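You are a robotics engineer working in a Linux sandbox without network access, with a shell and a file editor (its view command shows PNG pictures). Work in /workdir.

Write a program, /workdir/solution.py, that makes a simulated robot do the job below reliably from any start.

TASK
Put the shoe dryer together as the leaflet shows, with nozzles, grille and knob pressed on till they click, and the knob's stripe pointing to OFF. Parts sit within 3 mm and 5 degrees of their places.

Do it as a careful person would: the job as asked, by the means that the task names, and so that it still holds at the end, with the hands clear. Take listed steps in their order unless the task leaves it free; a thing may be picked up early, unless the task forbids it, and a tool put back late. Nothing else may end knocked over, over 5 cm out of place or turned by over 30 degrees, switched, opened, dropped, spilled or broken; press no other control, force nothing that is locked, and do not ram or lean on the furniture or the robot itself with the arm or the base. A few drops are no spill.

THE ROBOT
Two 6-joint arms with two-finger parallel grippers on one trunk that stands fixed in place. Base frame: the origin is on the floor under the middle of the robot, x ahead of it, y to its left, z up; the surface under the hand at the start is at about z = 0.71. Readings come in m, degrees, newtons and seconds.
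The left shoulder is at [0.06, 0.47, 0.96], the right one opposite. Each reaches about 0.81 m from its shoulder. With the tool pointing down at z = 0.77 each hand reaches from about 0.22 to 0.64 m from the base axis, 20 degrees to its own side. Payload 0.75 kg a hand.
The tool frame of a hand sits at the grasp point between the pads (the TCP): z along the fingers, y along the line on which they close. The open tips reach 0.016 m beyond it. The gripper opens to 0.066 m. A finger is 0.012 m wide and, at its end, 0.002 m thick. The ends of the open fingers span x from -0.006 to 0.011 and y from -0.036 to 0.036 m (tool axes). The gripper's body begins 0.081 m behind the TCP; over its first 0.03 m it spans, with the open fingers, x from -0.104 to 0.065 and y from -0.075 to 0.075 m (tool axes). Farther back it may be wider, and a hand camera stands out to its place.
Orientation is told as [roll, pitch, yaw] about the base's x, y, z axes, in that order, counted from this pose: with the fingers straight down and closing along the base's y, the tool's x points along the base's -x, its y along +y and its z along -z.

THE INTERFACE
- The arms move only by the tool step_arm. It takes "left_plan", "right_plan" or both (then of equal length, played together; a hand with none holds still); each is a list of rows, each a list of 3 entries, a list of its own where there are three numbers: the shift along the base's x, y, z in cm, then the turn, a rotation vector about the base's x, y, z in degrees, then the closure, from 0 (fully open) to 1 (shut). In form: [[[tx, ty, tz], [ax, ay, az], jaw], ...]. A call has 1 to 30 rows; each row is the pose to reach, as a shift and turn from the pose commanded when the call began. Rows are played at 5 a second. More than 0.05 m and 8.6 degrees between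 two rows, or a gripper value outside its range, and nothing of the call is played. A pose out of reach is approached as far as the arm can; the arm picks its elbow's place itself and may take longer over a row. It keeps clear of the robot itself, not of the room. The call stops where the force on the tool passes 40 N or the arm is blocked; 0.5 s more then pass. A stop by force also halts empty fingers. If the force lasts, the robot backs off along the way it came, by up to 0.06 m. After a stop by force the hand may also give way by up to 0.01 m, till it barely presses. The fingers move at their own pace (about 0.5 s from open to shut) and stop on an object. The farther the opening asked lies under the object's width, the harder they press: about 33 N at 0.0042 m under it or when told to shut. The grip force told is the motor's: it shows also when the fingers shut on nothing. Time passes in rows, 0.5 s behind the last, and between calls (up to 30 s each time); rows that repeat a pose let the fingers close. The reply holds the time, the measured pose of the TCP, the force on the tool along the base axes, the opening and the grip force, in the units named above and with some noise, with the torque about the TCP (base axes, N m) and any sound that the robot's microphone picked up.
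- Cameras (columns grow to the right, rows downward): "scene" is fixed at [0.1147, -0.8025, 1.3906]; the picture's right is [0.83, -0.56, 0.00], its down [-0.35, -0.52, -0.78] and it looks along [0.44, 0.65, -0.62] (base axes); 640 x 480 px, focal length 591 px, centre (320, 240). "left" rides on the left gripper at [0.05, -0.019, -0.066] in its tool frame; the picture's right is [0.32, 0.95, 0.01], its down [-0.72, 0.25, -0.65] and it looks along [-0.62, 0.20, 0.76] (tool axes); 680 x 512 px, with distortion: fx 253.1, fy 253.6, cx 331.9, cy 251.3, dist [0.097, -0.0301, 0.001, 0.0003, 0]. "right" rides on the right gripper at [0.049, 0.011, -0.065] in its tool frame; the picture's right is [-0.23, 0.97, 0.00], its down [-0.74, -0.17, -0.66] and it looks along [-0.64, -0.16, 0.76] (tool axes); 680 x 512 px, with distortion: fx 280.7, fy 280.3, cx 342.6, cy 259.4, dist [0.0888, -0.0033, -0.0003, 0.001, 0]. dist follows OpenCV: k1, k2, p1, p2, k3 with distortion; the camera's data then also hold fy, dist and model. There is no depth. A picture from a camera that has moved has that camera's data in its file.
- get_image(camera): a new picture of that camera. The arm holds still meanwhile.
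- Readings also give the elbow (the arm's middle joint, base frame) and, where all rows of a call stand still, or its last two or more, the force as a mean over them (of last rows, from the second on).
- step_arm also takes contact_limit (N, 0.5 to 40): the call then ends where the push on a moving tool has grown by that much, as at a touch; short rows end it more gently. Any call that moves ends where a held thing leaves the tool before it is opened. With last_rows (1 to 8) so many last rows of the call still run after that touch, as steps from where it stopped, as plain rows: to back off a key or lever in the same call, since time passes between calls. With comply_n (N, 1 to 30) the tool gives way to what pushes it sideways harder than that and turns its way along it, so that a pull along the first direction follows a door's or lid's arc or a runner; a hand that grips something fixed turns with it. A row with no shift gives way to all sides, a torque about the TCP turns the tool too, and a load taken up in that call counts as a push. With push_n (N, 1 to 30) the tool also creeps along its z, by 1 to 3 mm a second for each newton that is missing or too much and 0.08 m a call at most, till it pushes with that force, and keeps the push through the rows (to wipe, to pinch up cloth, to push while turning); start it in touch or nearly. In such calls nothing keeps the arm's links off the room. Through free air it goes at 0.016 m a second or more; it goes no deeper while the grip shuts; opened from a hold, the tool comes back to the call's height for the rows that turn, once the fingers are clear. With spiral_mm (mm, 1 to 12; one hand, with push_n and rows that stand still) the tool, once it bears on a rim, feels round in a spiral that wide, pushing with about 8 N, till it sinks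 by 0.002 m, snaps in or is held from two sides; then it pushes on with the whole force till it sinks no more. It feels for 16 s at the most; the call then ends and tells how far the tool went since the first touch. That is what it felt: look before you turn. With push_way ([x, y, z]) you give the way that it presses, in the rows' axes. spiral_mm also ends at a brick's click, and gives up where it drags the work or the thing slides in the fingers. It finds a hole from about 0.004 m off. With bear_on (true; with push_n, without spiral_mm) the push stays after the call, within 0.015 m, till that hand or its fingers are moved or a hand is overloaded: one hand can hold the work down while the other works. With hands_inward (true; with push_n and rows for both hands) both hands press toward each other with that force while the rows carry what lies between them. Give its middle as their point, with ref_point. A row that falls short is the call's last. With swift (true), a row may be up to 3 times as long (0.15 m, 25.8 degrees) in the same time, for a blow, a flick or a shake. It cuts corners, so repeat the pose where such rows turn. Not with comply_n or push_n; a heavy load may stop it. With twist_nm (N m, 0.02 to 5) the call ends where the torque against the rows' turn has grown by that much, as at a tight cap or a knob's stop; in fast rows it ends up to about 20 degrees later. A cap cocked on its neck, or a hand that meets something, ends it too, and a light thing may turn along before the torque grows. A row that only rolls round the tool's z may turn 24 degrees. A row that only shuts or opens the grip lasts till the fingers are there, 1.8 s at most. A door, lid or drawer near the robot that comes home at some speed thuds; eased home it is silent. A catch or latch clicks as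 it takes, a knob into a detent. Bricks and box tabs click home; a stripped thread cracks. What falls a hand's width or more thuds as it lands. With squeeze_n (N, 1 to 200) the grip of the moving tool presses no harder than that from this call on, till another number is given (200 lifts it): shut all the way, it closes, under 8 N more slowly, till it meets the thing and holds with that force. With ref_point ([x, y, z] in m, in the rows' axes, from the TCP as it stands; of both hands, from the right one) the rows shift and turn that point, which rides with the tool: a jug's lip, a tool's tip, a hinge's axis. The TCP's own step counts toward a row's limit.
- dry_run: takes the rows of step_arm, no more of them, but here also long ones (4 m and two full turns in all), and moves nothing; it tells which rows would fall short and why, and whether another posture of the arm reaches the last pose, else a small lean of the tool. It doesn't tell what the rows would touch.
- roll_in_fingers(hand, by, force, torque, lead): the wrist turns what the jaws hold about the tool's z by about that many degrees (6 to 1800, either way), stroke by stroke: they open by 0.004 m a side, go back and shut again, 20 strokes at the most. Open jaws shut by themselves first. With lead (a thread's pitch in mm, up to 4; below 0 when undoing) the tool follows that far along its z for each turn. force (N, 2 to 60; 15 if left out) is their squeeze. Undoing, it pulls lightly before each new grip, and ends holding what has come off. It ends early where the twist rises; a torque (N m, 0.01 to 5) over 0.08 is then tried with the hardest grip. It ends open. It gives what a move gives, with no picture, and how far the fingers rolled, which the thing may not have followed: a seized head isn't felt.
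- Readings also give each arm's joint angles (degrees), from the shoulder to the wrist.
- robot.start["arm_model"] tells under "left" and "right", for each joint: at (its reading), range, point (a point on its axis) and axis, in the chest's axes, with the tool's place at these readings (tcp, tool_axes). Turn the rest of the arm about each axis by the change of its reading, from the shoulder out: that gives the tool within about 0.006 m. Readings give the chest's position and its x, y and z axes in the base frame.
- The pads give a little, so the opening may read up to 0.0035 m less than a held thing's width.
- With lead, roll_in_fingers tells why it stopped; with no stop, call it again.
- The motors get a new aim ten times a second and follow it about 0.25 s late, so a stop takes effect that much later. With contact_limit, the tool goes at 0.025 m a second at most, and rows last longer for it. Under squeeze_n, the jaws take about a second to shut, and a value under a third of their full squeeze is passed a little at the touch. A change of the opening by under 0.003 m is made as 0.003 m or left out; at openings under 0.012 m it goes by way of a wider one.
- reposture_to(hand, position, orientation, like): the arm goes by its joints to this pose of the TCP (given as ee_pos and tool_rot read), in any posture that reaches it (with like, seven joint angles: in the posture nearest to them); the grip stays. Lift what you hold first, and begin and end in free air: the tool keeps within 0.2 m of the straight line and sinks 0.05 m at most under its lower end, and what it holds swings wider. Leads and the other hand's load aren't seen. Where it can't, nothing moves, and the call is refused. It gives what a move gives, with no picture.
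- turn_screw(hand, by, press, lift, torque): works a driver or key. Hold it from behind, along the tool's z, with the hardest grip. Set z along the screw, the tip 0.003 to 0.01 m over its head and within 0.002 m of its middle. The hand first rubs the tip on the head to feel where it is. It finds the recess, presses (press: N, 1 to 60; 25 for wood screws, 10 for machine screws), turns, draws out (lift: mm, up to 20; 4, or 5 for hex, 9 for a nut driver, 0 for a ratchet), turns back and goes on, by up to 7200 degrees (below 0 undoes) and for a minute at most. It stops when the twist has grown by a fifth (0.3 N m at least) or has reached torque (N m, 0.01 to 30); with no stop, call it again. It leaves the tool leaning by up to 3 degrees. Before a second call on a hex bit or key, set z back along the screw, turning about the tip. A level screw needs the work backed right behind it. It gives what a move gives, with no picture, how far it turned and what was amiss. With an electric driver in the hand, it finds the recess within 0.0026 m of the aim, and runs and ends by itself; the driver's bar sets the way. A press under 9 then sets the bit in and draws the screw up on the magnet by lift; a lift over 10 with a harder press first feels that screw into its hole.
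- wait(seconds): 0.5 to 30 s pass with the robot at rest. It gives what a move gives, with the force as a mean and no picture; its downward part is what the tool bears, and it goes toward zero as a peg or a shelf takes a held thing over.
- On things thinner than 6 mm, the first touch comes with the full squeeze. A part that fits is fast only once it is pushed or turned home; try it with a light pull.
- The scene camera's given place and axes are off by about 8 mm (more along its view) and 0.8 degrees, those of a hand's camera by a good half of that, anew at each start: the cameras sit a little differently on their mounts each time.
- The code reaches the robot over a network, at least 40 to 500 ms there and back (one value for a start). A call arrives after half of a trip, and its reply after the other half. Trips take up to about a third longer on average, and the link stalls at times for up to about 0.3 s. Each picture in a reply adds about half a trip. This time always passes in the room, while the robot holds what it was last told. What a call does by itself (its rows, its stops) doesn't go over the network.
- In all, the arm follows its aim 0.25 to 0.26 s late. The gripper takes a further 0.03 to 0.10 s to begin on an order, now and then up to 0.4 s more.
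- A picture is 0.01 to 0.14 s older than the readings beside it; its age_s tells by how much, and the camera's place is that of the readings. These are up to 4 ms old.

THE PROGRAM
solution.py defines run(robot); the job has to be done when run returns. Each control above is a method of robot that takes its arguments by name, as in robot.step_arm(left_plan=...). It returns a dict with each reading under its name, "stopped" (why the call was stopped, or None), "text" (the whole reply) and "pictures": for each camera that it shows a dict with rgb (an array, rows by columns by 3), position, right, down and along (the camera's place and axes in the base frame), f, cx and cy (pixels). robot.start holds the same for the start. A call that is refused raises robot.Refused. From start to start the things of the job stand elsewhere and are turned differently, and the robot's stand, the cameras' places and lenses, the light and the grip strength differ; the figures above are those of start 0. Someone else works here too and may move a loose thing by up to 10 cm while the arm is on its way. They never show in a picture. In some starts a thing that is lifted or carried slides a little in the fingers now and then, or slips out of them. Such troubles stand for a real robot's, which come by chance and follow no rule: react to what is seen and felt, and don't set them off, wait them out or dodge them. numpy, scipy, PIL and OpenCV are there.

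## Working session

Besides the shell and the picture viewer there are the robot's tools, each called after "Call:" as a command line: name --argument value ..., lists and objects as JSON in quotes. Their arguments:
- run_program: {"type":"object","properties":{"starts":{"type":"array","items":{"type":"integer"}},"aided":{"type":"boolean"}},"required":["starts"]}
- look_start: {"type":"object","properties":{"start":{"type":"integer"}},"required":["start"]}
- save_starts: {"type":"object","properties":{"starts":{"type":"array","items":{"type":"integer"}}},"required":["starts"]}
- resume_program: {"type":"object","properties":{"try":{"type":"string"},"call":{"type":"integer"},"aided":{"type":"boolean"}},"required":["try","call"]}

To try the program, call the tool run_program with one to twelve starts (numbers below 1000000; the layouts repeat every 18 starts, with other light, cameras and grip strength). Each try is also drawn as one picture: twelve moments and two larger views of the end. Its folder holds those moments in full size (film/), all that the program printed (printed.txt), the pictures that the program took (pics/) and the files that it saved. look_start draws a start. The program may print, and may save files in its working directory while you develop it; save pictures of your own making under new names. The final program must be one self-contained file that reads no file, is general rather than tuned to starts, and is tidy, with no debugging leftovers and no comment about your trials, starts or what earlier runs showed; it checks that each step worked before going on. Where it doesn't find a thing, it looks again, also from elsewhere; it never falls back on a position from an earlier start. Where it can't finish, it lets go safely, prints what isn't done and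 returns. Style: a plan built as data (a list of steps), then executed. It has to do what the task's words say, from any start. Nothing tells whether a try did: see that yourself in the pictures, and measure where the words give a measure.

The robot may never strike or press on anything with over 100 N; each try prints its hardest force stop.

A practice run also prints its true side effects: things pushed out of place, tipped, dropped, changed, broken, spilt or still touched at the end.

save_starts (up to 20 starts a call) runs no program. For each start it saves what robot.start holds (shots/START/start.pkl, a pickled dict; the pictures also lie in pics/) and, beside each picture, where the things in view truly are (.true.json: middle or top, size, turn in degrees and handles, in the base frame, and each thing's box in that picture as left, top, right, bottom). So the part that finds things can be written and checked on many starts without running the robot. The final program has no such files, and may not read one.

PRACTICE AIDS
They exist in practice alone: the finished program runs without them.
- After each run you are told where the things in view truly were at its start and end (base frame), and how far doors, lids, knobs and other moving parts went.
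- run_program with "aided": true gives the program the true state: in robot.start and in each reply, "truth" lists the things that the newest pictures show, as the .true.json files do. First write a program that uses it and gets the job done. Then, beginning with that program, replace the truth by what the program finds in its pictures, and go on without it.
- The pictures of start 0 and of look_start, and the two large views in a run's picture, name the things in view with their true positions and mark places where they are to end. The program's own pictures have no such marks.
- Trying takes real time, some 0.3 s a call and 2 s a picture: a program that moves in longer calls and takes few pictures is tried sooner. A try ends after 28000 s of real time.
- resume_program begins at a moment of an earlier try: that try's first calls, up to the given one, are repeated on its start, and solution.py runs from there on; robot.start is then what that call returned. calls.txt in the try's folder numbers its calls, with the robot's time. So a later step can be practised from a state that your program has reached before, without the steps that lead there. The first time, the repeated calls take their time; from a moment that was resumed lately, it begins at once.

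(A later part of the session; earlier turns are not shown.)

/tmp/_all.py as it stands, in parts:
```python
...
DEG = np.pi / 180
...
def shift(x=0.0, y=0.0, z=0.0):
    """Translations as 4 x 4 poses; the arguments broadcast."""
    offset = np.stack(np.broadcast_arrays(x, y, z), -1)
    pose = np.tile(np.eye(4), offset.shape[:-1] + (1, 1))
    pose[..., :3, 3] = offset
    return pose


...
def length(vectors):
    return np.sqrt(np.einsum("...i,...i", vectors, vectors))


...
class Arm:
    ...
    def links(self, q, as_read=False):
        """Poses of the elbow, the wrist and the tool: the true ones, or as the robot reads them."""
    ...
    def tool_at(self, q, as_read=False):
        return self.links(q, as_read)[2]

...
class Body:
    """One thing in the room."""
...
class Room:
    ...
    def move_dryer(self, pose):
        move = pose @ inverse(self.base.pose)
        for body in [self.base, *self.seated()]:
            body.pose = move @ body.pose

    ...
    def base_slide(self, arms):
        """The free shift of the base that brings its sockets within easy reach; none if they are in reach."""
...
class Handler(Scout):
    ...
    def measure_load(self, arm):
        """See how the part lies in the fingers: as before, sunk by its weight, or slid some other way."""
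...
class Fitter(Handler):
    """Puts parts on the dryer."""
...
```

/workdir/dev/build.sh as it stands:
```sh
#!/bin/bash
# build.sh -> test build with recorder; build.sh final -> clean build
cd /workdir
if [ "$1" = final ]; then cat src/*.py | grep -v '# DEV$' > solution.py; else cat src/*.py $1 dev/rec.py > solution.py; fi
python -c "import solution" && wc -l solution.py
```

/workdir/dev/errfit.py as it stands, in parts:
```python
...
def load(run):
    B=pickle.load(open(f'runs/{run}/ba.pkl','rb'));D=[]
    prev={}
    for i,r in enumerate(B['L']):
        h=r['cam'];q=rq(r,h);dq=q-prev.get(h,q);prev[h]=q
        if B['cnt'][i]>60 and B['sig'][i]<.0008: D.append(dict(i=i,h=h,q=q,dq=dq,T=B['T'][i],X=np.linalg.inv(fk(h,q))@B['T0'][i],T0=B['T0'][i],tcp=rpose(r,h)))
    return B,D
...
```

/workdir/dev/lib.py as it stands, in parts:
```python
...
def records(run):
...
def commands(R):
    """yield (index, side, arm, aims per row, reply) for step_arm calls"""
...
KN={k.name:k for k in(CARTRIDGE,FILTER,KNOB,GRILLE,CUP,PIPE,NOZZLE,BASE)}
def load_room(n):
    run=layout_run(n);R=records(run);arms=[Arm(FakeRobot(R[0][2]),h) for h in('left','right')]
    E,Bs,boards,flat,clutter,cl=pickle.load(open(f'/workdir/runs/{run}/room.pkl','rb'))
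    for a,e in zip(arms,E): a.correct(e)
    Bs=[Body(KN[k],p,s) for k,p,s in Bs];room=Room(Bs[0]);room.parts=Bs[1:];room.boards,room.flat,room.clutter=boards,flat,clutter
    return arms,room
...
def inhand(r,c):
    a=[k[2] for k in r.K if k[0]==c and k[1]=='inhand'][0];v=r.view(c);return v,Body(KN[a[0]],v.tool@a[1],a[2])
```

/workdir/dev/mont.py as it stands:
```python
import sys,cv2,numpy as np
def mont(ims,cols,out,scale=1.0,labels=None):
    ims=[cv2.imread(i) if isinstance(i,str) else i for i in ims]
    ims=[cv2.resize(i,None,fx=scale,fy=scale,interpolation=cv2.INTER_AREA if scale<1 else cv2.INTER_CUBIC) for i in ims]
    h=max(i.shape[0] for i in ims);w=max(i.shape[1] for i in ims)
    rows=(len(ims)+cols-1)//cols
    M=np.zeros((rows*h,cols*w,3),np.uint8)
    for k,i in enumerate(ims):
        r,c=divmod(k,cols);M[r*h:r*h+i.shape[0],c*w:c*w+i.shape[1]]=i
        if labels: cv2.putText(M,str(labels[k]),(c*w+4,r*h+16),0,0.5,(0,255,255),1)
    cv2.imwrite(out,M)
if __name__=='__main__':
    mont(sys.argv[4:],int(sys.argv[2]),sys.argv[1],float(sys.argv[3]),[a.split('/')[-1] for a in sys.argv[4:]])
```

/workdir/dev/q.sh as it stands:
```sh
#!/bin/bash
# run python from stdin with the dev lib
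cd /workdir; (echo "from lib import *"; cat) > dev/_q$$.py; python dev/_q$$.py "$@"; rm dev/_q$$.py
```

```bash
cd /workdir && cat > dev/t_inhand2.py <<'E'
from lib import *
import lib
lib.keep=lambda *a:None
D=pickle.load(open('runs/inhand.pkl','rb'));res=[]
class FA:
    def hold(s,p,pose): s.out=pose
class FR:
    def known(s): return []
F=Fitter.__new__(Fitter);F.room=FR()
for x in D[::1]:
    v=x['view'];b=Body(KN[x['kind']],x['init'],x['bs'])
    moved=length(x['true']-b.centre)>.0025
    if not moved and x['c']%3: continue
    a=FA();a.load,a.tool,a.look,a.held,a.width=b,v.tool,lambda:v,np.eye(4),0
    F.measure_load(a)
    res.append((x['kind'],moved,(b.centre-x['true'])*1e3,(a.out[:3,3]-x['true'])*1e3,x['run'][9:],x['c']))
for k in KN:
    r=[x for x in res if x[0]==k and not x[1]]
    if r: print(k,len(r),'h',np.percentile([length(x[3][:2]) for x in r],[50,90,100]),'v',np.percentile([abs(x[3][2]) for x in r],[50,90,100]))
for x in res:
    if x[1]: print(*x)
E
python dev/t_inhand2.py; dev/q.sh <<'E'
for n in (4,8,0,2,14):
    arms,room=load_room(n);room.move_dryer(shift(.08,.02)@room.base.pose);t=time.time();print(n,room.base_slide(arms)*100,time.time()-t)
E
```

```text
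cartridge 10 h [ 0.86  1.52  1.95] v [ 0.48  0.85  1.26]
filter 9 h [ 0.41  0.63  0.65] v [ 0.13  0.34  0.35]
knob 9 h [ 0.18  0.34  0.41] v [ 0.07  0.21  0.44]
grille 10 h [ 0.33  0.54  0.66] v [ 0.34  0.78  1.33]
drip cup 46 h [ 0.49  0.99  1.59] v [ 0.32  0.81  1.41]
pipe 28 h [ 0.52  1.04  1.51] v [ 0.31  0.60  1.70]
nozzle 38 h [ 0.50  1.34  2.06] v [ 0.23  0.80  1.52]
nozzle True [-1.94 -4.29  3.32] [-1.71 -3.66  3.09] 19 590
nozzle True [-3.86 -3.12  2.68] [-3.42 -2.52  2.28] 19 594
nozzle True [-2.70 -2.07  2.18] [-2.24 -1.96  1.87] 19 601
drip cup True [ 0.24  0.09  4.31] [ 0.03  0.07 -0.44] 23 201
pipe True [-0.30 -0.07  3.84] [-0.73 -0.16  0.51] 23 436
nozzle True [-0.50  0.09  2.75] [-0.41 -0.08  0.46] 23 547
nozzle True [-2.97  0.51  4.27] [-0.43  0.69  2.06] 26 594
nozzle True [-1.78  0.29  4.10] [-0.18  0.51  1.68] 26 600
drip cup True [ 1.04 -0.34  2.37] [ 0.25 -0.33  0.99] 27 244
cartridge True [ 0.36  1.04  3.00] [ 0.54  1.05 -1.42] 33 86
nozzle True [ 1.23 -0.67  5.17] [ 2.25 -0.66  0.15] 33 613
4 [-10.00  -2.00   0.00] 0.06470012664794922
8 [-8.00  1.00  0.00] 0.0031614303588867188
0 [-5.00 -4.00  0.00] 0.004919528961181641
2 [-5.00 -1.00  0.00] 0.0020194053649902344
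14 [ 0.00  0.00  0.00] 0.0002684593200683594
```

```bash
cd /workdir && bash dev/build.sh && df -h /workdir | tail -1 && du -sh runs
```

```text
1998 solution.py
/dev/vda        252G  5.2G   76G   7% /
3.6G	runs
```

Call:
run_program --starts '[22,25,30,36,38,40,46,50,53,101,102,103]' --aided true

```text
start 22: the program ran to its end; ended at 1883 s after 884 calls; force stops 0; side effects: none; picture: runs/014_start22/film.png
truly, at the start (base frame, m): shoe dryer middle [0.556, -0.096, 0.75], turned -84.0 degrees; drip cup middle [0.432, 0.281, 0.725], turned 179.0 degrees; air pipe middle [0.599, 0.275, 0.775], turned -97.0 degrees; drip cup middle [0.531, 0.125, 0.725], turned -84.0 degrees; air pipe middle [0.627, 0.14, 0.775], turned -151.0 degrees; drip cup middle [0.604, -0.329, 0.725], turned 8.0 degrees; air pipe middle [0.662, -0.321, 0.775], turned 32.0 degrees; drip cup middle [0.435, -0.265, 0.725], turned -121.0 degrees; air pipe middle [0.652, -0.435, 0.775], turned 86.0 degrees; air filter middle [0.419, 0.193, 0.725], turned -130.0 degrees; scent cartridge middle [0.443, -0.35, 0.735], turned 51.0 degrees; air nozzle middle [0.317, 0.315, 0.726], turned -171.0 degrees; air nozzle middle [0.563, 0.335, 0.726], turned 87.0 degrees; air nozzle middle [0.597, -0.424, 0.734], turned -50.0 degrees; air nozzle middle [0.529, -0.434, 0.739], turned 8.0 degrees; filter grille middle [0.396, 0.11, 0.727], turned -84.0 degrees
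truly, at the end (base frame, m): shoe dryer middle [0.556, -0.095, 0.75], turned -83.0 degrees; drip cup middle [0.606, -0.182, 0.773], turned -68.0 degrees; air pipe middle [0.606, -0.182, 0.824], turned 170.0 degrees; drip cup middle [0.584, -0.001, 0.773], turned -159.0 degrees; air pipe middle [0.585, 0.0, 0.824], turned -132.0 degrees; drip cup middle [0.599, -0.121, 0.773], turned 96.0 degrees; air pipe middle [0.599, -0.121, 0.824], turned 38.0 degrees; drip cup middle [0.592, -0.06, 0.773], turned -29.0 degrees; air pipe middle [0.592, -0.06, 0.824], turned 78.0 degrees; air filter middle [0.508, -0.027, 0.774], turned -54.0 degrees; scent cartridge middle [0.516, -0.1, 0.784], turned -83.0 degrees; air nozzle middle [0.585, 0.0, 0.893], turned 117.0 degrees; air nozzle middle [0.592, -0.06, 0.893], turned 160.0 degrees; air nozzle middle [0.599, -0.121, 0.893], turned 151.0 degrees; air nozzle middle [0.606, -0.182, 0.893], turned -19.0 degrees; filter grille middle [0.508, -0.026, 0.776], turned 172.0 degrees
Setback: the drip cup does not find its seat
Setback: the fingers did not get round the nozzle
Setback: a pose was out of the left arm's reach
Setback: the fingers did not get round the nozzle
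Setback: the fingers did not get round the nozzle
The shoe dryer is assembled.
cpu 152 s, calls 884

start 25: the program ran to its end; ended at 1346 s after 649 calls; force stops 0; side effects: none; picture: runs/014_start25/film.png
truly, at the start (base frame, m): shoe dryer middle [0.474, -0.06, 0.745], turned -87.0 degrees; drip cup middle [0.287, 0.388, 0.713], turned -64.0 degrees; air pipe middle [0.523, 0.272, 0.768], turned 29.0 degrees; drip cup middle [0.461, 0.166, 0.72], turned -87.0 degrees; air pipe middle [0.548, 0.18, 0.768], turned -166.0 degrees; drip cup middle [0.446, -0.231, 0.72], turned -173.0 degrees; air pipe middle [0.582, -0.269, 0.768], turned 44.0 degrees; drip cup middle [0.509, -0.376, 0.72], turned -80.0 degrees; air pipe middle [0.561, -0.41, 0.768], turned -33.0 degrees; air filter middle [0.407, 0.396, 0.713], turned -76.0 degrees; scent cartridge middle [0.44, -0.349, 0.731], turned 177.0 degrees; air nozzle middle [0.315, 0.235, 0.73], turned 74.0 degrees; air nozzle middle [0.392, 0.163, 0.734], turned -87.0 degrees; air nozzle middle [0.359, -0.267, 0.73], turned -86.0 degrees; air nozzle middle [0.301, -0.277, 0.722], turned 180.0 degrees; filter grille middle [0.329, 0.159, 0.723], turned -87.0 degrees
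truly, at the end (base frame, m): shoe dryer middle [0.474, -0.06, 0.745], turned -87.0 degrees; drip cup middle [0.507, 0.029, 0.767], turned 150.0 degrees; air pipe middle [0.51, -0.029, 0.815], turned -40.0 degrees; drip cup middle [0.512, -0.087, 0.767], turned -28.0 degrees; air pipe middle [0.506, 0.029, 0.815], turned 173.0 degrees; drip cup middle [0.515, -0.145, 0.767], turned 159.0 degrees; air pipe middle [0.513, -0.087, 0.815], turned 52.0 degrees; drip cup middle [0.51, -0.028, 0.767], turned 23.0 degrees; air pipe middle [0.516, -0.145, 0.815], turned -14.0 degrees; air filter middle [0.433, 0.007, 0.768], turned -15.0 degrees; scent cartridge middle [0.436, -0.063, 0.778], turned -87.0 degrees; air nozzle middle [0.51, -0.029, 0.881], turned 115.0 degrees; air nozzle middle [0.506, 0.029, 0.881], turned -28.0 degrees; air nozzle middle [0.516, -0.145, 0.881], turned -114.0 degrees; air nozzle middle [0.513, -0.087, 0.881], turned 173.0 degrees; filter grille middle [0.432, 0.008, 0.77], turned -154.0 degrees
The shoe dryer is assembled.
cpu 105 s, calls 649

start 30: the program ran to its end; ended at 1447 s after 665 calls; force stops 0; side effects: none; picture: runs/014_start30/film.png
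truly, at the start (base frame, m): shoe dryer middle [0.478, 0.05, 0.752], turned -87.0 degrees; drip cup middle [0.467, 0.348, 0.727], turned 87.0 degrees; air pipe middle [0.548, 0.374, 0.777], turned 107.0 degrees; drip cup middle [0.467, 0.273, 0.727], turned -87.0 degrees; air pipe middle [0.538, 0.278, 0.777], turned 138.0 degrees; drip cup middle [0.37, -0.22, 0.727], turned -72.0 degrees; air pipe middle [0.543, -0.15, 0.777], turned -118.0 degrees; drip cup middle [0.494, -0.298, 0.727], turned 173.0 degrees; air pipe middle [0.596, -0.245, 0.777], turned 91.0 degrees; air filter middle [0.327, 0.443, 0.728], turned 84.0 degrees; scent cartridge middle [0.313, -0.254, 0.73], turned -83.0 degrees; air nozzle middle [0.361, 0.419, 0.737], turned -124.0 degrees; air nozzle middle [0.395, 0.27, 0.742], turned -87.0 degrees; air nozzle middle [0.311, -0.086, 0.729], turned -47.0 degrees; air nozzle middle [0.48, -0.139, 0.737], turned -145.0 degrees; filter grille middle [0.329, 0.266, 0.73], turned -87.0 degrees
truly, at the end (base frame, m): shoe dryer middle [0.478, 0.05, 0.752], turned -87.0 degrees; drip cup middle [0.511, 0.142, 0.775], turned -21.0 degrees; air pipe middle [0.512, 0.142, 0.824], turned 79.0 degrees; drip cup middle [0.514, 0.083, 0.775], turned 169.0 degrees; air pipe middle [0.515, 0.082, 0.824], turned 133.0 degrees; drip cup middle [0.52, -0.038, 0.775], turned -172.0 degrees; air pipe middle [0.517, 0.022, 0.824], turned -136.0 degrees; drip cup middle [0.518, 0.023, 0.775], turned 146.0 degrees; air pipe middle [0.521, -0.037, 0.824], turned 97.0 degrees; air filter middle [0.436, 0.121, 0.776], turned 102.0 degrees; scent cartridge middle [0.439, 0.048, 0.786], turned 93.0 degrees; air nozzle middle [0.517, 0.022, 0.892], turned -178.0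 degrees; air nozzle middle [0.512, 0.142, 0.892], turned -25.0 degrees; air nozzle middle [0.515, 0.082, 0.892], turned -156.0 degrees; air nozzle middle [0.521, -0.037, 0.892], turned -89.0 degrees; filter grille middle [0.435, 0.121, 0.778], turned -111.0 degrees
Setback: the drip cup is no longer where it was
The shoe dryer is assembled.
cpu 101 s, calls 665

start 36: the program ran to its end; ended at 1507 s after 706 calls; force stops 0; side effects: none; picture: runs/014_start36/film.png
truly, at the start (base frame, m): shoe dryer middle [0.504, -0.095, 0.751], turned -97.0 degrees; drip cup middle [0.449, 0.268, 0.726], turned -179.0 degrees; air pipe middle [0.61, 0.242, 0.775], turned 161.0 degrees; drip cup middle [0.53, 0.129, 0.726], turned -97.0 degrees; air pipe middle [0.608, 0.137, 0.775], turned -27.0 degrees; drip cup middle [0.386, -0.298, 0.726], turned 83.0 degrees; air pipe middle [0.529, -0.303, 0.775], turned 141.0 degrees; drip cup middle [0.421, -0.433, 0.726], turned -29.0 degrees; air pipe middle [0.501, -0.446, 0.775], turned -88.0 degrees; air filter middle [0.5, 0.382, 0.719], turned 154.0 degrees; scent cartridge middle [0.325, -0.299, 0.737], turned -166.0 degrees; air nozzle middle [0.366, 0.3, 0.728], turned 84.0 degrees; air nozzle middle [0.462, 0.137, 0.74], turned -97.0 degrees; air nozzle middle [0.37, -0.401, 0.736], turned -171.0 degrees; air nozzle middle [0.303, -0.389, 0.736], turned 25.0 degrees; filter grille middle [0.4, 0.145, 0.729], turned -97.0 degrees
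truly, at the end (base frame, m): shoe dryer middle [0.504, -0.095, 0.751], turned -97.0 degrees; drip cup middle [0.553, -0.012, 0.773], turned 96.0 degrees; air pipe middle [0.546, -0.07, 0.822], turned 90.0 degrees; drip cup middle [0.545, -0.07, 0.773], turned -89.0 degrees; air pipe middle [0.552, -0.011, 0.822], turned -70.0 degrees; drip cup middle [0.531, -0.187, 0.773], turned 70.0 degrees; air pipe middle [0.538, -0.129, 0.822], turned 158.0 degrees; drip cup middle [0.539, -0.129, 0.773], turned 72.0 degrees; air pipe middle [0.532, -0.187, 0.822], turned -66.0 degrees; air filter middle [0.475, -0.02, 0.774], turned -126.0 degrees; scent cartridge middle [0.466, -0.091, 0.784], turned 83.0 degrees; air nozzle middle [0.546, -0.07, 0.888], turned 162.0 degrees; air nozzle middle [0.553, -0.012, 0.888], turned -31.0 degrees; air nozzle middle [0.532, -0.187, 0.888], turned -107.0 degrees; air nozzle middle [0.538, -0.129, 0.888], turned -178.0 degrees; filter grille middle [0.475, -0.02, 0.776], turned -171.0 degrees
The shoe dryer is assembled.
cpu 93 s, calls 706

start 38: the program ran to its end; ended at 1648 s after 694 calls; force stops 0; side effects: none; picture: runs/014_start38/film.png
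truly, at the start (base frame, m): shoe dryer middle [0.515, -0.08, 0.753], turned -86.0 degrees; drip cup middle [0.468, 0.257, 0.729], turned -69.0 degrees; air pipe middle [0.567, 0.286, 0.776], turned 53.0 degrees; drip cup middle [0.499, 0.147, 0.729], turned -86.0 degrees; air pipe middle [0.583, 0.164, 0.776], turned 134.0 degrees; drip cup middle [0.463, -0.325, 0.729], turned -115.0 degrees; air pipe middle [0.608, -0.299, 0.776], turned -118.0 degrees; drip cup middle [0.337, -0.214, 0.721], turned -80.0 degrees; air pipe middle [0.638, -0.38, 0.776], turned 148.0 degrees; air filter middle [0.4, 0.218, 0.729], turned -166.0 degrees; scent cartridge middle [0.356, -0.37, 0.735], turned -164.0 degrees; air nozzle middle [0.405, 0.294, 0.738], turned -171.0 degrees; air nozzle middle [0.428, 0.142, 0.743], turned -86.0 degrees; air nozzle middle [0.479, -0.225, 0.73], turned -7.0 degrees; air nozzle middle [0.454, -0.419, 0.738], turned 0.0 degrees; filter grille middle [0.362, 0.137, 0.731], turned -86.0 degrees
truly, at the end (base frame, m): shoe dryer middle [0.515, -0.08, 0.753], turned -86.0 degrees; drip cup middle [0.546, 0.01, 0.775], turned -178.0 degrees; air pipe middle [0.55, -0.048, 0.823], turned 118.0 degrees; drip cup middle [0.551, -0.048, 0.775], turned -164.0 degrees; air pipe middle [0.546, 0.009, 0.823], turned 89.0 degrees; drip cup middle [0.555, -0.106, 0.775], turned -24.0 degrees; air pipe middle [0.558, -0.163, 0.823], turned -103.0 degrees; drip cup middle [0.559, -0.164, 0.775], turned 99.0 degrees; air pipe middle [0.554, -0.106, 0.823], turned 172.0 degrees; air filter middle [0.473, -0.013, 0.776], turned -6.0 degrees; scent cartridge middle [0.477, -0.083, 0.785], turned 94.0 degrees; air nozzle middle [0.55, -0.048, 0.888],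 turned 120.0 degrees; air nozzle middle [0.546, 0.009, 0.888], turned -3.0 degrees; air nozzle middle [0.558, -0.164, 0.888], turned -97.0 degrees; air nozzle middle [0.554, -0.106, 0.888], turned -165.0 degrees; filter grille middle [0.473, -0.013, 0.778], turned -154.0 degrees
The shoe dryer is assembled.
cpu 99 s, calls 694

start 40: the program ran to its end; ended at 1790 s after 763 calls; force stops 0; side effects: none; picture: runs/014_start40/film.png
truly, at the start (base frame, m): shoe dryer middle [0.556, -0.096, 0.75], turned -84.0 degrees; drip cup middle [0.432, 0.281, 0.725], turned 179.0 degrees; air pipe middle [0.599, 0.275, 0.775], turned -97.0 degrees; drip cup middle [0.531, 0.125, 0.725], turned -84.0 degrees; air pipe middle [0.627, 0.14, 0.775], turned -151.0 degrees; drip cup middle [0.604, -0.329, 0.725], turned 8.0 degrees; air pipe middle [0.662, -0.321, 0.775], turned 32.0 degrees; drip cup middle [0.435, -0.265, 0.725], turned -121.0 degrees; air pipe middle [0.652, -0.435, 0.775], turned 86.0 degrees; air filter middle [0.419, 0.193, 0.725], turned -130.0 degrees; scent cartridge middle [0.443, -0.35, 0.735], turned 51.0 degrees; air nozzle middle [0.317, 0.315, 0.726], turned -171.0 degrees; air nozzle middle [0.563, 0.335, 0.726], turned 87.0 degrees; air nozzle middle [0.597, -0.424, 0.734], turned -50.0 degrees; air nozzle middle [0.529, -0.434, 0.739], turned 8.0 degrees; filter grille middle [0.396, 0.11, 0.727], turned -84.0 degrees
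truly, at the end (base frame, m): shoe dryer middle [0.557, -0.096, 0.75], turned -84.0 degrees; drip cup middle [0.585, 0.0, 0.773], turned -138.0 degrees; air pipe middle [0.606, -0.183, 0.824], turned 167.0 degrees; drip cup middle [0.593, -0.061, 0.773], turned -147.0 degrees; air pipe middle [0.586, 0.0, 0.824], turned 164.0 degrees; drip cup middle [0.6, -0.121, 0.773], turned 17.0 degrees; air pipe middle [0.599, -0.121, 0.824], turned 69.0 degrees; drip cup middle [0.606, -0.182, 0.773], turned -30.0 degrees; air pipe middle [0.593, -0.06, 0.824], turned 85.0 degrees; air filter middle [0.509, -0.027, 0.774], turned 85.0 degrees; scent cartridge middle [0.517, -0.1, 0.784], turned -84.0 degrees; air nozzle middle [0.586, 0.0, 0.893], turned 172.0 degrees; air nozzle middle [0.593, -0.06, 0.893], turned 148.0 degrees; air nozzle middle [0.599, -0.121, 0.893], turned 148.0 degrees; air nozzle middle [0.606, -0.183, 0.893], turned -24.0 degrees; filter grille middle [0.509, -0.026, 0.776], turned 173.0 degrees
Setback: the fingers did not get round the nozzle
Setback: a pose was out of the left arm's reach
Setback: the fingers did not get round the nozzle
Setback: a pose was out of the left arm's reach
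Setback: the fingers did not get round the nozzle
The shoe dryer is assembled.
cpu 154 s, calls 763

start 46: the program ran to its end; ended at 2271 s after 1135 calls; force stops 0; side effects: none; picture: runs/014_start46/film.png
truly, at the start (base frame, m): shoe dryer middle [0.435, -0.114, 0.748], turned -93.0 degrees; drip cup middle [0.35, 0.264, 0.723], turned 159.0 degrees; air pipe middle [0.522, 0.195, 0.772], turned -140.0 degrees; drip cup middle [0.447, 0.11, 0.723], turned -93.0 degrees; air pipe middle [0.527, 0.124, 0.772], turned 134.0 degrees; drip cup middle [0.371, -0.382, 0.723], turned 41.0 degrees; air pipe middle [0.559, -0.323, 0.772], turned -45.0 degrees; drip cup middle [0.446, -0.45, 0.723], turned 77.0 degrees; air pipe middle [0.53, -0.428, 0.772], turned 11.0 degrees; air filter middle [0.481, 0.247, 0.723], turned 19.0 degrees; scent cartridge middle [0.39, -0.267, 0.733], turned 126.0 degrees; air nozzle middle [0.424, 0.319, 0.724], turned -180.0 degrees; air nozzle middle [0.568, 0.093, 0.732], turned -104.0 degrees; air nozzle middle [0.226, -0.265, 0.724], turned 29.0 degrees; air nozzle middle [0.228, -0.437, 0.724], turned 91.0 degrees; filter grille middle [0.304, 0.117, 0.725], turned -93.0 degrees
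truly, at the end (base frame, m): shoe dryer middle [0.435, -0.114, 0.748], turned -93.0 degrees; drip cup middle [0.476, -0.086, 0.771], turned 110.0 degrees; air pipe middle [0.475, -0.086, 0.821], turned -79.0 degrees; drip cup middle [0.478, -0.026, 0.771], turned 180.0 degrees; air pipe middle [0.479, -0.025, 0.821], turned 142.0 degrees; drip cup middle [0.47, -0.206, 0.771], turned 70.0 degrees; air pipe middle [0.472, -0.146, 0.821], turned -29.0 degrees; drip cup middle [0.472, -0.146, 0.771], turned 57.0 degrees; air pipe middle [0.469, -0.207, 0.821], turned 39.0 degrees; air filter middle [0.4, -0.039, 0.771], turned 70.0 degrees; scent cartridge middle [0.396, -0.112, 0.782], turned -93.0 degrees; air nozzle middle [0.475, -0.086, 0.889], turned 158.0 degrees; air nozzle middle [0.479, -0.025, 0.889], turned 87.0 degrees; air nozzle middle [0.226, -0.265, 0.724], turned 29.0 degrees; air nozzle middle [0.228, -0.437, 0.724], turned 91.0 degrees; filter grille middle [0.4, -0.039, 0.773], turned -158.0 degrees
Setback: a pose was out of the right arm's reach
Setback: a pose was out of the right arm's reach
Setback: a pose was out of the right arm's reach
Setback: a pose was out of the right arm's reach
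Setback: a pose was out of the right arm's reach
Setback: a pose was out of the right arm's reach
Setback: a pose was out of the right arm's reach
Setback: a pose was out of the right arm's reach
Setback: a pose was out of the right arm's reach
Setback: a pose was out of the right arm's reach
Setback: a pose was out of the right arm's reach
Setback: a pose was out of the right arm's reach
Setback: a pose was out of the right arm's reach
Setback: a pose was out of the right arm's reach
Setback: a pose was out of the right arm's reach
Setback: a pose was out of the right arm's reach
Setback: a pose was out of the right arm's reach
Setback: a pose was out of the right arm's reach
Setback: a pose was out of the right arm's reach
Setback: a pose was out of the right arm's reach
Setback: a pose was out of the right arm's reach
Setback: a pose was out of the right arm's reach
Setback: a pose was out of the right arm's reach
Setback: a pose was out of the right arm's reach
Setback: a pose was out of the right arm's reach
Setback: a pose was out of the right arm's reach
Setback: a pose was out of the right arm's reach
Not done: nozzles onto the pipes
cpu 152 s, calls 1135

start 50: the program ran to its end; ended at 1442 s after 668 calls; force stops 0; side effects: none; picture: runs/014_start50/film.png
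truly, at the start (base frame, m): shoe dryer middle [0.485, -0.021, 0.752], turned -90.0 degrees; drip cup middle [0.403, 0.287, 0.728], turned 91.0 degrees; air pipe middle [0.571, 0.294, 0.777], turned -21.0 degrees; drip cup middle [0.486, 0.204, 0.728], turned -90.0 degrees; air pipe middle [0.566, 0.225, 0.777], turned -35.0 degrees; drip cup middle [0.483, -0.286, 0.728], turned -44.0 degrees; air pipe middle [0.6, -0.262, 0.777], turned 155.0 degrees; drip cup middle [0.354, -0.244, 0.728], turned -144.0 degrees; air pipe middle [0.561, -0.361, 0.777], turned 21.0 degrees; air filter middle [0.314, 0.29, 0.728], turned 61.0 degrees; scent cartridge middle [0.519, -0.381, 0.738], turned -173.0 degrees; air nozzle middle [0.402, 0.429, 0.729], turned 31.0 degrees; air nozzle middle [0.409, 0.204, 0.742], turned -90.0 degrees; air nozzle middle [0.429, -0.204, 0.737], turned 43.0 degrees; air nozzle middle [0.375, -0.297, 0.737], turned -57.0 degrees; filter grille middle [0.34, 0.204, 0.73], turned -90.0 degrees
truly, at the end (base frame, m): shoe dryer middle [0.484, -0.021, 0.752], turned -90.0 degrees; drip cup middle [0.522, 0.008, 0.775], turned -67.0 degrees; air pipe middle [0.522, 0.069, 0.824], turned -38.0 degrees; drip cup middle [0.524, 0.069, 0.775], turned -165.0 degrees; air pipe middle [0.523, 0.01, 0.824], turned -80.0 degrees; drip cup middle [0.523, -0.05, 0.775], turned 39.0 degrees; air pipe middle [0.522, -0.05, 0.824], turned -175.0 degrees; drip cup middle [0.522, -0.11, 0.775], turned 111.0 degrees; air pipe middle [0.523, -0.11, 0.824], turned 49.0 degrees; air filter middle [0.446, 0.052, 0.776], turned 159.0 degrees; scent cartridge middle [0.446, -0.021, 0.786], turned -90.0 degrees; air nozzle middle [0.522, -0.05, 0.892], turned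 157.0 degrees; air nozzle middle [0.522, 0.069, 0.892], turned -24.0 degrees; air nozzle middle [0.523, -0.109, 0.892], turned -110.0 degrees; air nozzle middle [0.523, 0.01, 0.892], turned -164.0 degrees; filter grille middle [0.446, 0.051, 0.778], turned -175.0 degrees
The shoe dryer is assembled.
cpu 108 s, calls 668

start 53: the program ran to its end; ended at 1429 s after 663 calls; force stops 0; side effects: none; picture: runs/014_start53/film.png
truly, at the start (base frame, m): shoe dryer middle [0.466, -0.021, 0.752], turned -83.0 degrees; drip cup middle [0.268, 0.383, 0.723], turned 5.0 degrees; air pipe middle [0.512, 0.306, 0.776], turned 141.0 degrees; drip cup middle [0.44, 0.203, 0.727], turned -83.0 degrees; air pipe middle [0.513, 0.211, 0.776], turned 162.0 degrees; drip cup middle [0.515, -0.267, 0.727], turned 106.0 degrees; air pipe middle [0.628, -0.255, 0.776], turned -80.0 degrees; drip cup middle [0.488, -0.358, 0.727], turned 65.0 degrees; air pipe middle [0.581, -0.379, 0.776], turned 47.0 degrees; air filter middle [0.44, 0.35, 0.728], turned 46.0 degrees; scent cartridge middle [0.384, -0.192, 0.738], turned -157.0 degrees; air nozzle middle [0.336, 0.36, 0.737], turned -149.0 degrees; air nozzle middle [0.366, 0.194, 0.741], turned -83.0 degrees; air nozzle middle [0.351, -0.353, 0.737], turned -37.0 degrees; air nozzle middle [0.504, -0.195, 0.737], turned -133.0 degrees; filter grille middle [0.298, 0.186, 0.729], turned -83.0 degrees
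truly, at the end (base frame, m): shoe dryer middle [0.466, -0.021, 0.752], turned -83.0 degrees; drip cup middle [0.5, 0.013, 0.775], turned 142.0 degrees; air pipe middle [0.494, 0.073, 0.824], turned 116.0 degrees; drip cup middle [0.493, 0.073, 0.775], turned -177.0 degrees; air pipe middle [0.501, 0.013, 0.824], turned 174.0 degrees; drip cup middle [0.508, -0.046, 0.775], turned 84.0 degrees; air pipe middle [0.508, -0.046, 0.824], turned -57.0 degrees; drip cup middle [0.515, -0.105, 0.775], turned 49.0 degrees; air pipe middle [0.514, -0.105, 0.824], turned 76.0 degrees; air filter middle [0.419, 0.047, 0.776], turned -27.0 degrees; scent cartridge middle [0.427, -0.025, 0.787], turned 97.0 degrees; air nozzle middle [0.494, 0.073, 0.892], turned 87.0 degrees; air nozzle middle [0.502, 0.013, 0.892], turned 34.0 degrees; air nozzle middle [0.508, -0.046, 0.892], turned 167.0 degrees; air nozzle middle [0.514, -0.105, 0.892], turned -88.0 degrees; filter grille middle [0.419, 0.047, 0.778], turned -88.0 degrees
The shoe dryer is assembled.
cpu 113 s, calls 663

start 101: the program ran to its end; ended at 1318 s after 687 calls; force stops 0; side effects: none; picture: runs/014_start101/film.png
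truly, at the start (base frame, m): shoe dryer middle [0.426, -0.169, 0.761], turned -93.0 degrees; drip cup middle [0.448, 0.163, 0.736], turned -37.0 degrees; air pipe middle [0.516, 0.183, 0.786], turned -32.0 degrees; drip cup middle [0.44, 0.056, 0.736], turned -93.0 degrees; air pipe middle [0.519, 0.04, 0.786], turned 84.0 degrees; drip cup middle [0.284, -0.34, 0.736], turned 69.0 degrees; air pipe middle [0.48, -0.431, 0.786], turned 69.0 degrees; drip cup middle [0.42, -0.516, 0.736], turned -116.0 degrees; air pipe middle [0.497, -0.541, 0.786], turned 34.0 degrees; air filter middle [0.369, 0.198, 0.737], turned -68.0 degrees; scent cartridge middle [0.396, -0.308, 0.739], turned -180.0 degrees; air nozzle middle [0.291, 0.354, 0.738], turned -97.0 degrees; air nozzle middle [0.364, 0.061, 0.751], turned -93.0 degrees; air nozzle middle [0.425, -0.409, 0.746], turned -58.0 degrees; air nozzle middle [0.322, -0.41, 0.746], turned 29.0 degrees; filter grille middle [0.294, 0.065, 0.739], turned -93.0 degrees
truly, at the end (base frame, m): shoe dryer middle [0.426, -0.169, 0.761], turned -93.0 degrees; drip cup middle [0.472, -0.079, 0.785], turned -100.0 degrees; air pipe middle [0.47, -0.079, 0.835], turned -98.0 degrees; drip cup middle [0.461, -0.262, 0.785], turned 156.0 degrees; air pipe middle [0.467, -0.141, 0.835], turned 6.0 degrees; drip cup middle [0.464, -0.202, 0.785], turned 58.0 degrees; air pipe middle [0.464, -0.201, 0.835], turned 99.0 degrees; drip cup middle [0.467, -0.141, 0.785], turned -15.0 degrees; air pipe middle [0.461, -0.262, 0.835], turned 72.0 degrees; air filter middle [0.392, -0.092, 0.786], turned 85.0 degrees; scent cartridge middle [0.387, -0.167, 0.796], turned -94.0 degrees; air nozzle middle [0.47, -0.079, 0.905], turned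 153.0 degrees; air nozzle middle [0.461, -0.263, 0.904], turned -122.0 degrees; air nozzle middle [0.467, -0.141, 0.905], turned 123.0 degrees; air nozzle middle [0.464, -0.201, 0.905], turned 137.0 degrees; filter grille middle [0.391, -0.093, 0.788], turned -96.0 degrees
The shoe dryer is assembled.
cpu 94 s, calls 687

start 102: the program ran to its end; ended at 1570 s after 687 calls; force stops 0; side effects: none; picture: runs/014_start102/film.png
truly, at the start (base frame, m): shoe dryer middle [0.478, 0.05, 0.752], turned -87.0 degrees; drip cup middle [0.467, 0.348, 0.727], turned 87.0 degrees; air pipe middle [0.548, 0.374, 0.777], turned 107.0 degrees; drip cup middle [0.467, 0.273, 0.727], turned -87.0 degrees; air pipe middle [0.538, 0.278, 0.777], turned 138.0 degrees; drip cup middle [0.37, -0.22, 0.727], turned -72.0 degrees; air pipe middle [0.543, -0.15, 0.777], turned -118.0 degrees; drip cup middle [0.494, -0.298, 0.727], turned 173.0 degrees; air pipe middle [0.596, -0.245, 0.777], turned 91.0 degrees; air filter middle [0.327, 0.443, 0.728], turned 84.0 degrees; scent cartridge middle [0.313, -0.254, 0.73], turned -83.0 degrees; air nozzle middle [0.361, 0.419, 0.737], turned -124.0 degrees; air nozzle middle [0.395, 0.27, 0.742], turned -87.0 degrees; air nozzle middle [0.311, -0.086, 0.729], turned -47.0 degrees; air nozzle middle [0.48, -0.139, 0.737], turned -145.0 degrees; filter grille middle [0.329, 0.266, 0.73], turned -87.0 degrees
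truly, at the end (base frame, m): shoe dryer middle [0.478, 0.05, 0.752], turned -87.0 degrees; drip cup middle [0.512, 0.142, 0.775], turned 76.0 degrees; air pipe middle [0.513, 0.141, 0.824], turned 80.0 degrees; drip cup middle [0.515, 0.082, 0.775], turned 175.0 degrees; air pipe middle [0.515, 0.082, 0.824], turned 118.0 degrees; drip cup middle [0.521, -0.038, 0.775], turned -144.0 degrees; air pipe middle [0.518, 0.022, 0.824], turned -136.0 degrees; drip cup middle [0.518, 0.022, 0.775], turned 151.0 degrees; air pipe middle [0.521, -0.038, 0.824], turned 100.0 degrees; air filter middle [0.436, 0.12, 0.776], turned 61.0 degrees; scent cartridge middle [0.439, 0.048, 0.786], turned 93.0 degrees; air nozzle middle [0.518, 0.022, 0.892], turned -178.0 degrees; air nozzle middle [0.513, 0.141, 0.892], turned 177.0 degrees; air nozzle middle [0.515, 0.082, 0.892], turned -156.0 degrees; air nozzle middle [0.521, -0.038, 0.892], turned -107.0 degrees; filter grille middle [0.436, 0.12, 0.778], turned -112.0 degrees
Setback: the drip cup is no longer where it was
The shoe dryer is assembled.
cpu 95 s, calls 687

start 103: the program ran to its end; ended at 1217 s after 619 calls; force stops 0; side effects: none; picture: runs/014_start103/film.png
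truly, at the start (base frame, m): shoe dryer middle [0.484, -0.053, 0.745], turned -85.0 degrees; drip cup middle [0.374, 0.367, 0.711], turned 17.0 degrees; air pipe middle [0.518, 0.276, 0.77], turned -85.0 degrees; drip cup middle [0.464, 0.174, 0.719], turned -85.0 degrees; air pipe middle [0.552, 0.187, 0.77], turned -131.0 degrees; drip cup middle [0.5, -0.299, 0.719], turned 165.0 degrees; air pipe middle [0.57, -0.308, 0.77], turned 28.0 degrees; drip cup middle [0.439, -0.38, 0.719], turned 0.0 degrees; air pipe middle [0.601, -0.381, 0.77], turned 85.0 degrees; air filter middle [0.32, 0.233, 0.719], turned 15.0 degrees; scent cartridge middle [0.511, -0.208, 0.722], turned 175.0 degrees; air nozzle middle [0.413, 0.248, 0.729], turned 151.0 degrees; air nozzle middle [0.395, 0.168, 0.734], turned -85.0 degrees; air nozzle middle [0.284, -0.378, 0.721], turned 46.0 degrees; air nozzle middle [0.384, -0.39, 0.729], turned -53.0 degrees; filter grille middle [0.332, 0.163, 0.721], turned -85.0 degrees
truly, at the end (base frame, m): shoe dryer middle [0.484, -0.053, 0.745], turned -85.0 degrees; drip cup middle [0.521, -0.019, 0.769], turned 78.0 degrees; air pipe middle [0.522, -0.019, 0.82], turned -65.0 degrees; drip cup middle [0.518, 0.042, 0.769], turned -154.0 degrees; air pipe middle [0.517, 0.042, 0.82], turned -130.0 degrees; drip cup middle [0.526, -0.082, 0.769], turned -91.0 degrees; air pipe middle [0.531, -0.142, 0.82], turned 41.0 degrees; drip cup middle [0.532, -0.142, 0.769], turned -152.0 degrees; air pipe middle [0.527, -0.08, 0.82], turned 107.0 degrees; air filter middle [0.439, 0.018, 0.77], turned 99.0 degrees; scent cartridge middle [0.444, -0.057, 0.78], turned 95.0 degrees; air nozzle middle [0.521, -0.019, 0.889], turned -165.0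 degrees; air nozzle middle [0.517, 0.042, 0.889], turned -24.0 degrees; air nozzle middle [0.532, -0.142, 0.89], turned 27.0 degrees; air nozzle middle [0.527, -0.08, 0.889], turned 178.0 degrees; filter grille middle [0.438, 0.018, 0.772], turned -163.0 degrees
The shoe dryer is assembled.
cpu 98 s, calls 619
```

```bash
cd /workdir && dev/q.sh <<'E'
for run in('014_start46','014_start40','014_start22'):
    R=records(run);k=0
    for i,h,a,aims,r in commands(R):
        if 'out of reach' in r['text']:
            k+=1
            if k>4: continue
            t=r['text'];j=t.index('out of reach');print(run,i,h,[l for l in t.split('\n') if 'reach' in l]);print(' before',a.before/DEG,'\n aim',aims[-1]/DEG,'\n got',a.q/DEG,r[h+'_joint angles'],a.tool_at(aims[-1])[:3,3],a.links(aims[-1])[1][:3,3])
E
for s in 46 40 30; do echo == $s; grep -v -e settle -e rated -e push -e inhand -e dip -e '^72 ' runs/014_start$s/log.txt | grep -B9 -m2 SETBACK | cut -c1-150; done
```

```text
014_start46 565 right ["right hand out of reach, approached as far as the arm can: row 2 (row 2: the arm would meet the robot's body; short by 0.007 m and 0.0 degrees)"]
 before [ 29.63  16.98 143.90 -24.38  44.25 142.29] 
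 aim [ 28.29  24.49 144.69 -29.89  36.77 147.86] 
 got [ 29.33  17.40 143.99 -24.36  43.85 142.14] [29.3, 17.4, 0.0, 144.0, -24.3, 43.9, 142.0] [ 0.23 -0.45  0.74] [ 0.27 -0.36  0.91]
014_start46 587 right ["right hand out of reach, approached as far as the arm can: row 2 (row 2: the arm would meet the robot's body; short by 0.003 m and 0.0 degrees)"]
 before [ 29.17  16.49 144.04 -24.13  44.24 141.44] 
 aim [ 28.32  24.48 144.71 -29.99  36.81 147.91] 
 got [ 28.76  17.63 144.04 -24.78  43.25 141.70] [28.8, 17.6, 0.0, 144.1, -24.7, 43.2, 141.6] [ 0.23 -0.45  0.74] [ 0.27 -0.36  0.91]
014_start46 608 right ["right hand out of reach, approached as far as the arm can: row 2 (row 2: the arm would meet the robot's body; short by 0.005 m and 0.0 degrees)"]
 before [ 29.36  16.63 144.04 -24.09  44.00 141.61] 
 aim [ 28.20  24.42 144.69 -29.87  36.77 147.61] 
 got [ 29.03  17.35 144.05 -24.69  43.32 141.69] [29.0, 17.4, 0.0, 144.1, -24.7, 43.3, 141.7] [ 0.23 -0.45  0.74] [ 0.27 -0.36  0.91]
014_start46 629 right ["right hand out of reach, approached as far as the arm can: row 2 (row 2: the arm would meet the robot's body; short by 0.007 m and 0.0 degrees)"]
 before [ 29.48  16.80 144.17 -24.18  44.10 141.92] 
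 aim [ 28.32  24.54 144.72 -30.22  36.82 147.99] 
 got [ 29.12  17.40 144.16 -24.82  43.35 142.03] [29.2, 17.4, 0.0, 144.2, -24.8, 43.3, 142.0] [ 0.23 -0.45  0.74] [ 0.27 -0.36  0.91]
014_start40 527 left ["left hand out of reach, approached as far as the arm can: row 1 (row 1: the arm can't take that pose from this posture; short by 0.0 m and 3.0 degrees)"]
 before [11.24 45.14 82.79 13.31 43.01 -1.86] 
 aim [11.53 46.31 82.99 13.34 43.10 -1.46] 
 got [11.37 45.03 82.79 13.43 42.92 -1.94] [11.4, 45.0, 0.0, 82.8, 13.4, 43.0, -1.9] [ 0.56  0.34  0.74] [ 0.54  0.37  0.93]
014_start40 556 left ["left hand out of reach, approached as far as the arm can: row 1 (row 1: the arm can't take that pose from this posture; short by 0.0 m and 3.0 degrees)"]
 before [11.43 45.20 82.74 13.38 42.74 -1.57] 
 aim [11.45 46.24 83.12 13.36 42.95 -1.37] 
 got [11.55 45.08 82.78 13.49 42.50 -1.58] [11.5, 45.1, 0.0, 82.7, 13.5, 42.6, -1.6] [ 0.56  0.34  0.74] [ 0.54  0.37  0.93]
014_start22 651 left ["left hand out of reach, approached as far as the arm can: row 1 (row 1: the arm can't take that pose from this posture; short by 0.0 m and 3.0 degrees)"]
 before [ 11.69  45.19  82.64  12.18  43.01   0.02] 
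 aim [ 11.77  46.28  82.92  12.26  43.08   0.17] 
 got [11.75 45.12 82.63 12.59 42.99 -0.22] [11.7, 45.1, 0.0, 82.6, 12.6, 43.0, -0.2] [ 0.56  0.34  0.74] [ 0.54  0.37  0.93]
== 46
526 seen [-0.03 -0.38  0.00] 0.11 0.56 135
527 closed 35.50 37.10
532 dryer 0.70 0.75 239
555 dryer 0.49 0.72 917
555 RESULT nozzle [0.63 0.12 0.13] 0.59 0.59 [ 0.64 -0.01  0.39]
555 ==== nozzle right lean 66.00 cost 2.44 seat
560 examined [-0.06  0.02  0.37] 0.17 91.00 0.78 135
562 seen [ 0.11  0.19 -0.20] 0.84 0.69 90
564 seen [-0.13 -0.06 -0.09] 0.12 0.62 114
565 SETBACK a pose was out of the right arm's reach
578 dryer 0.36 0.72 2198
578 ==== nozzle right lean 66.00 cost 2.41 seat
582 examined [-0.02  0.03  0.20] 0.18 90.30 0.74 135
584 seen [ 0.16  0.02 -0.09] 0.24 0.70 89
586 seen [-0.13 -0.19  0.00] 0.18 0.61 111
587 SETBACK a pose was out of the right arm's reach
== 40
492 closed 26.20 27.43
496 dryer 0.69 0.69 197
511 dryer 0.35 0.68 770
511 RESULT pipe [0.17 0.20 0.36] 0.65 0.65 [0.13 0.20 0.58]
511 ==== nozzle left lean 96.00 cost 5.70 relay
516 examined [ 0.28 -0.21 -0.61] 0.41 89.53 0.67 152
518 seen [-0.14 -0.02 -0.19] 0.12 0.59 103
520 seen [ 0.06 -0.07 -0.02] 0.27 0.61 122
526 seen [0.08 0.15 0.01] 0.36 0.54 142
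526 SETBACK the fingers did not get round the nozzle
527 SETBACK a pose was out of the left arm's reach
== 30
240 closed 52.50 54.03
244 dryer 0.52 0.74 212
259 dryer 1.13 0.74 641
259 RESULT drip cup [0.42 0.47 0.18] 0.76 0.77 [0.44 0.44 0.86]
259 ==== drip cup right lean 24.00 cost 0.61 seat
263 examined [0.14 0.31 0.16] 1.63 0.18 0.82 376
265 seen [-0.13  0.05  0.44] 0.38 0.76 202
267 seen [-0.40 -0.59  0.02] 0.01 0.00 257
267 LOST drip cup [ 36.71 -21.82  73.09] 0.00 257
267 SETBACK the drip cup is no longer where it was
```

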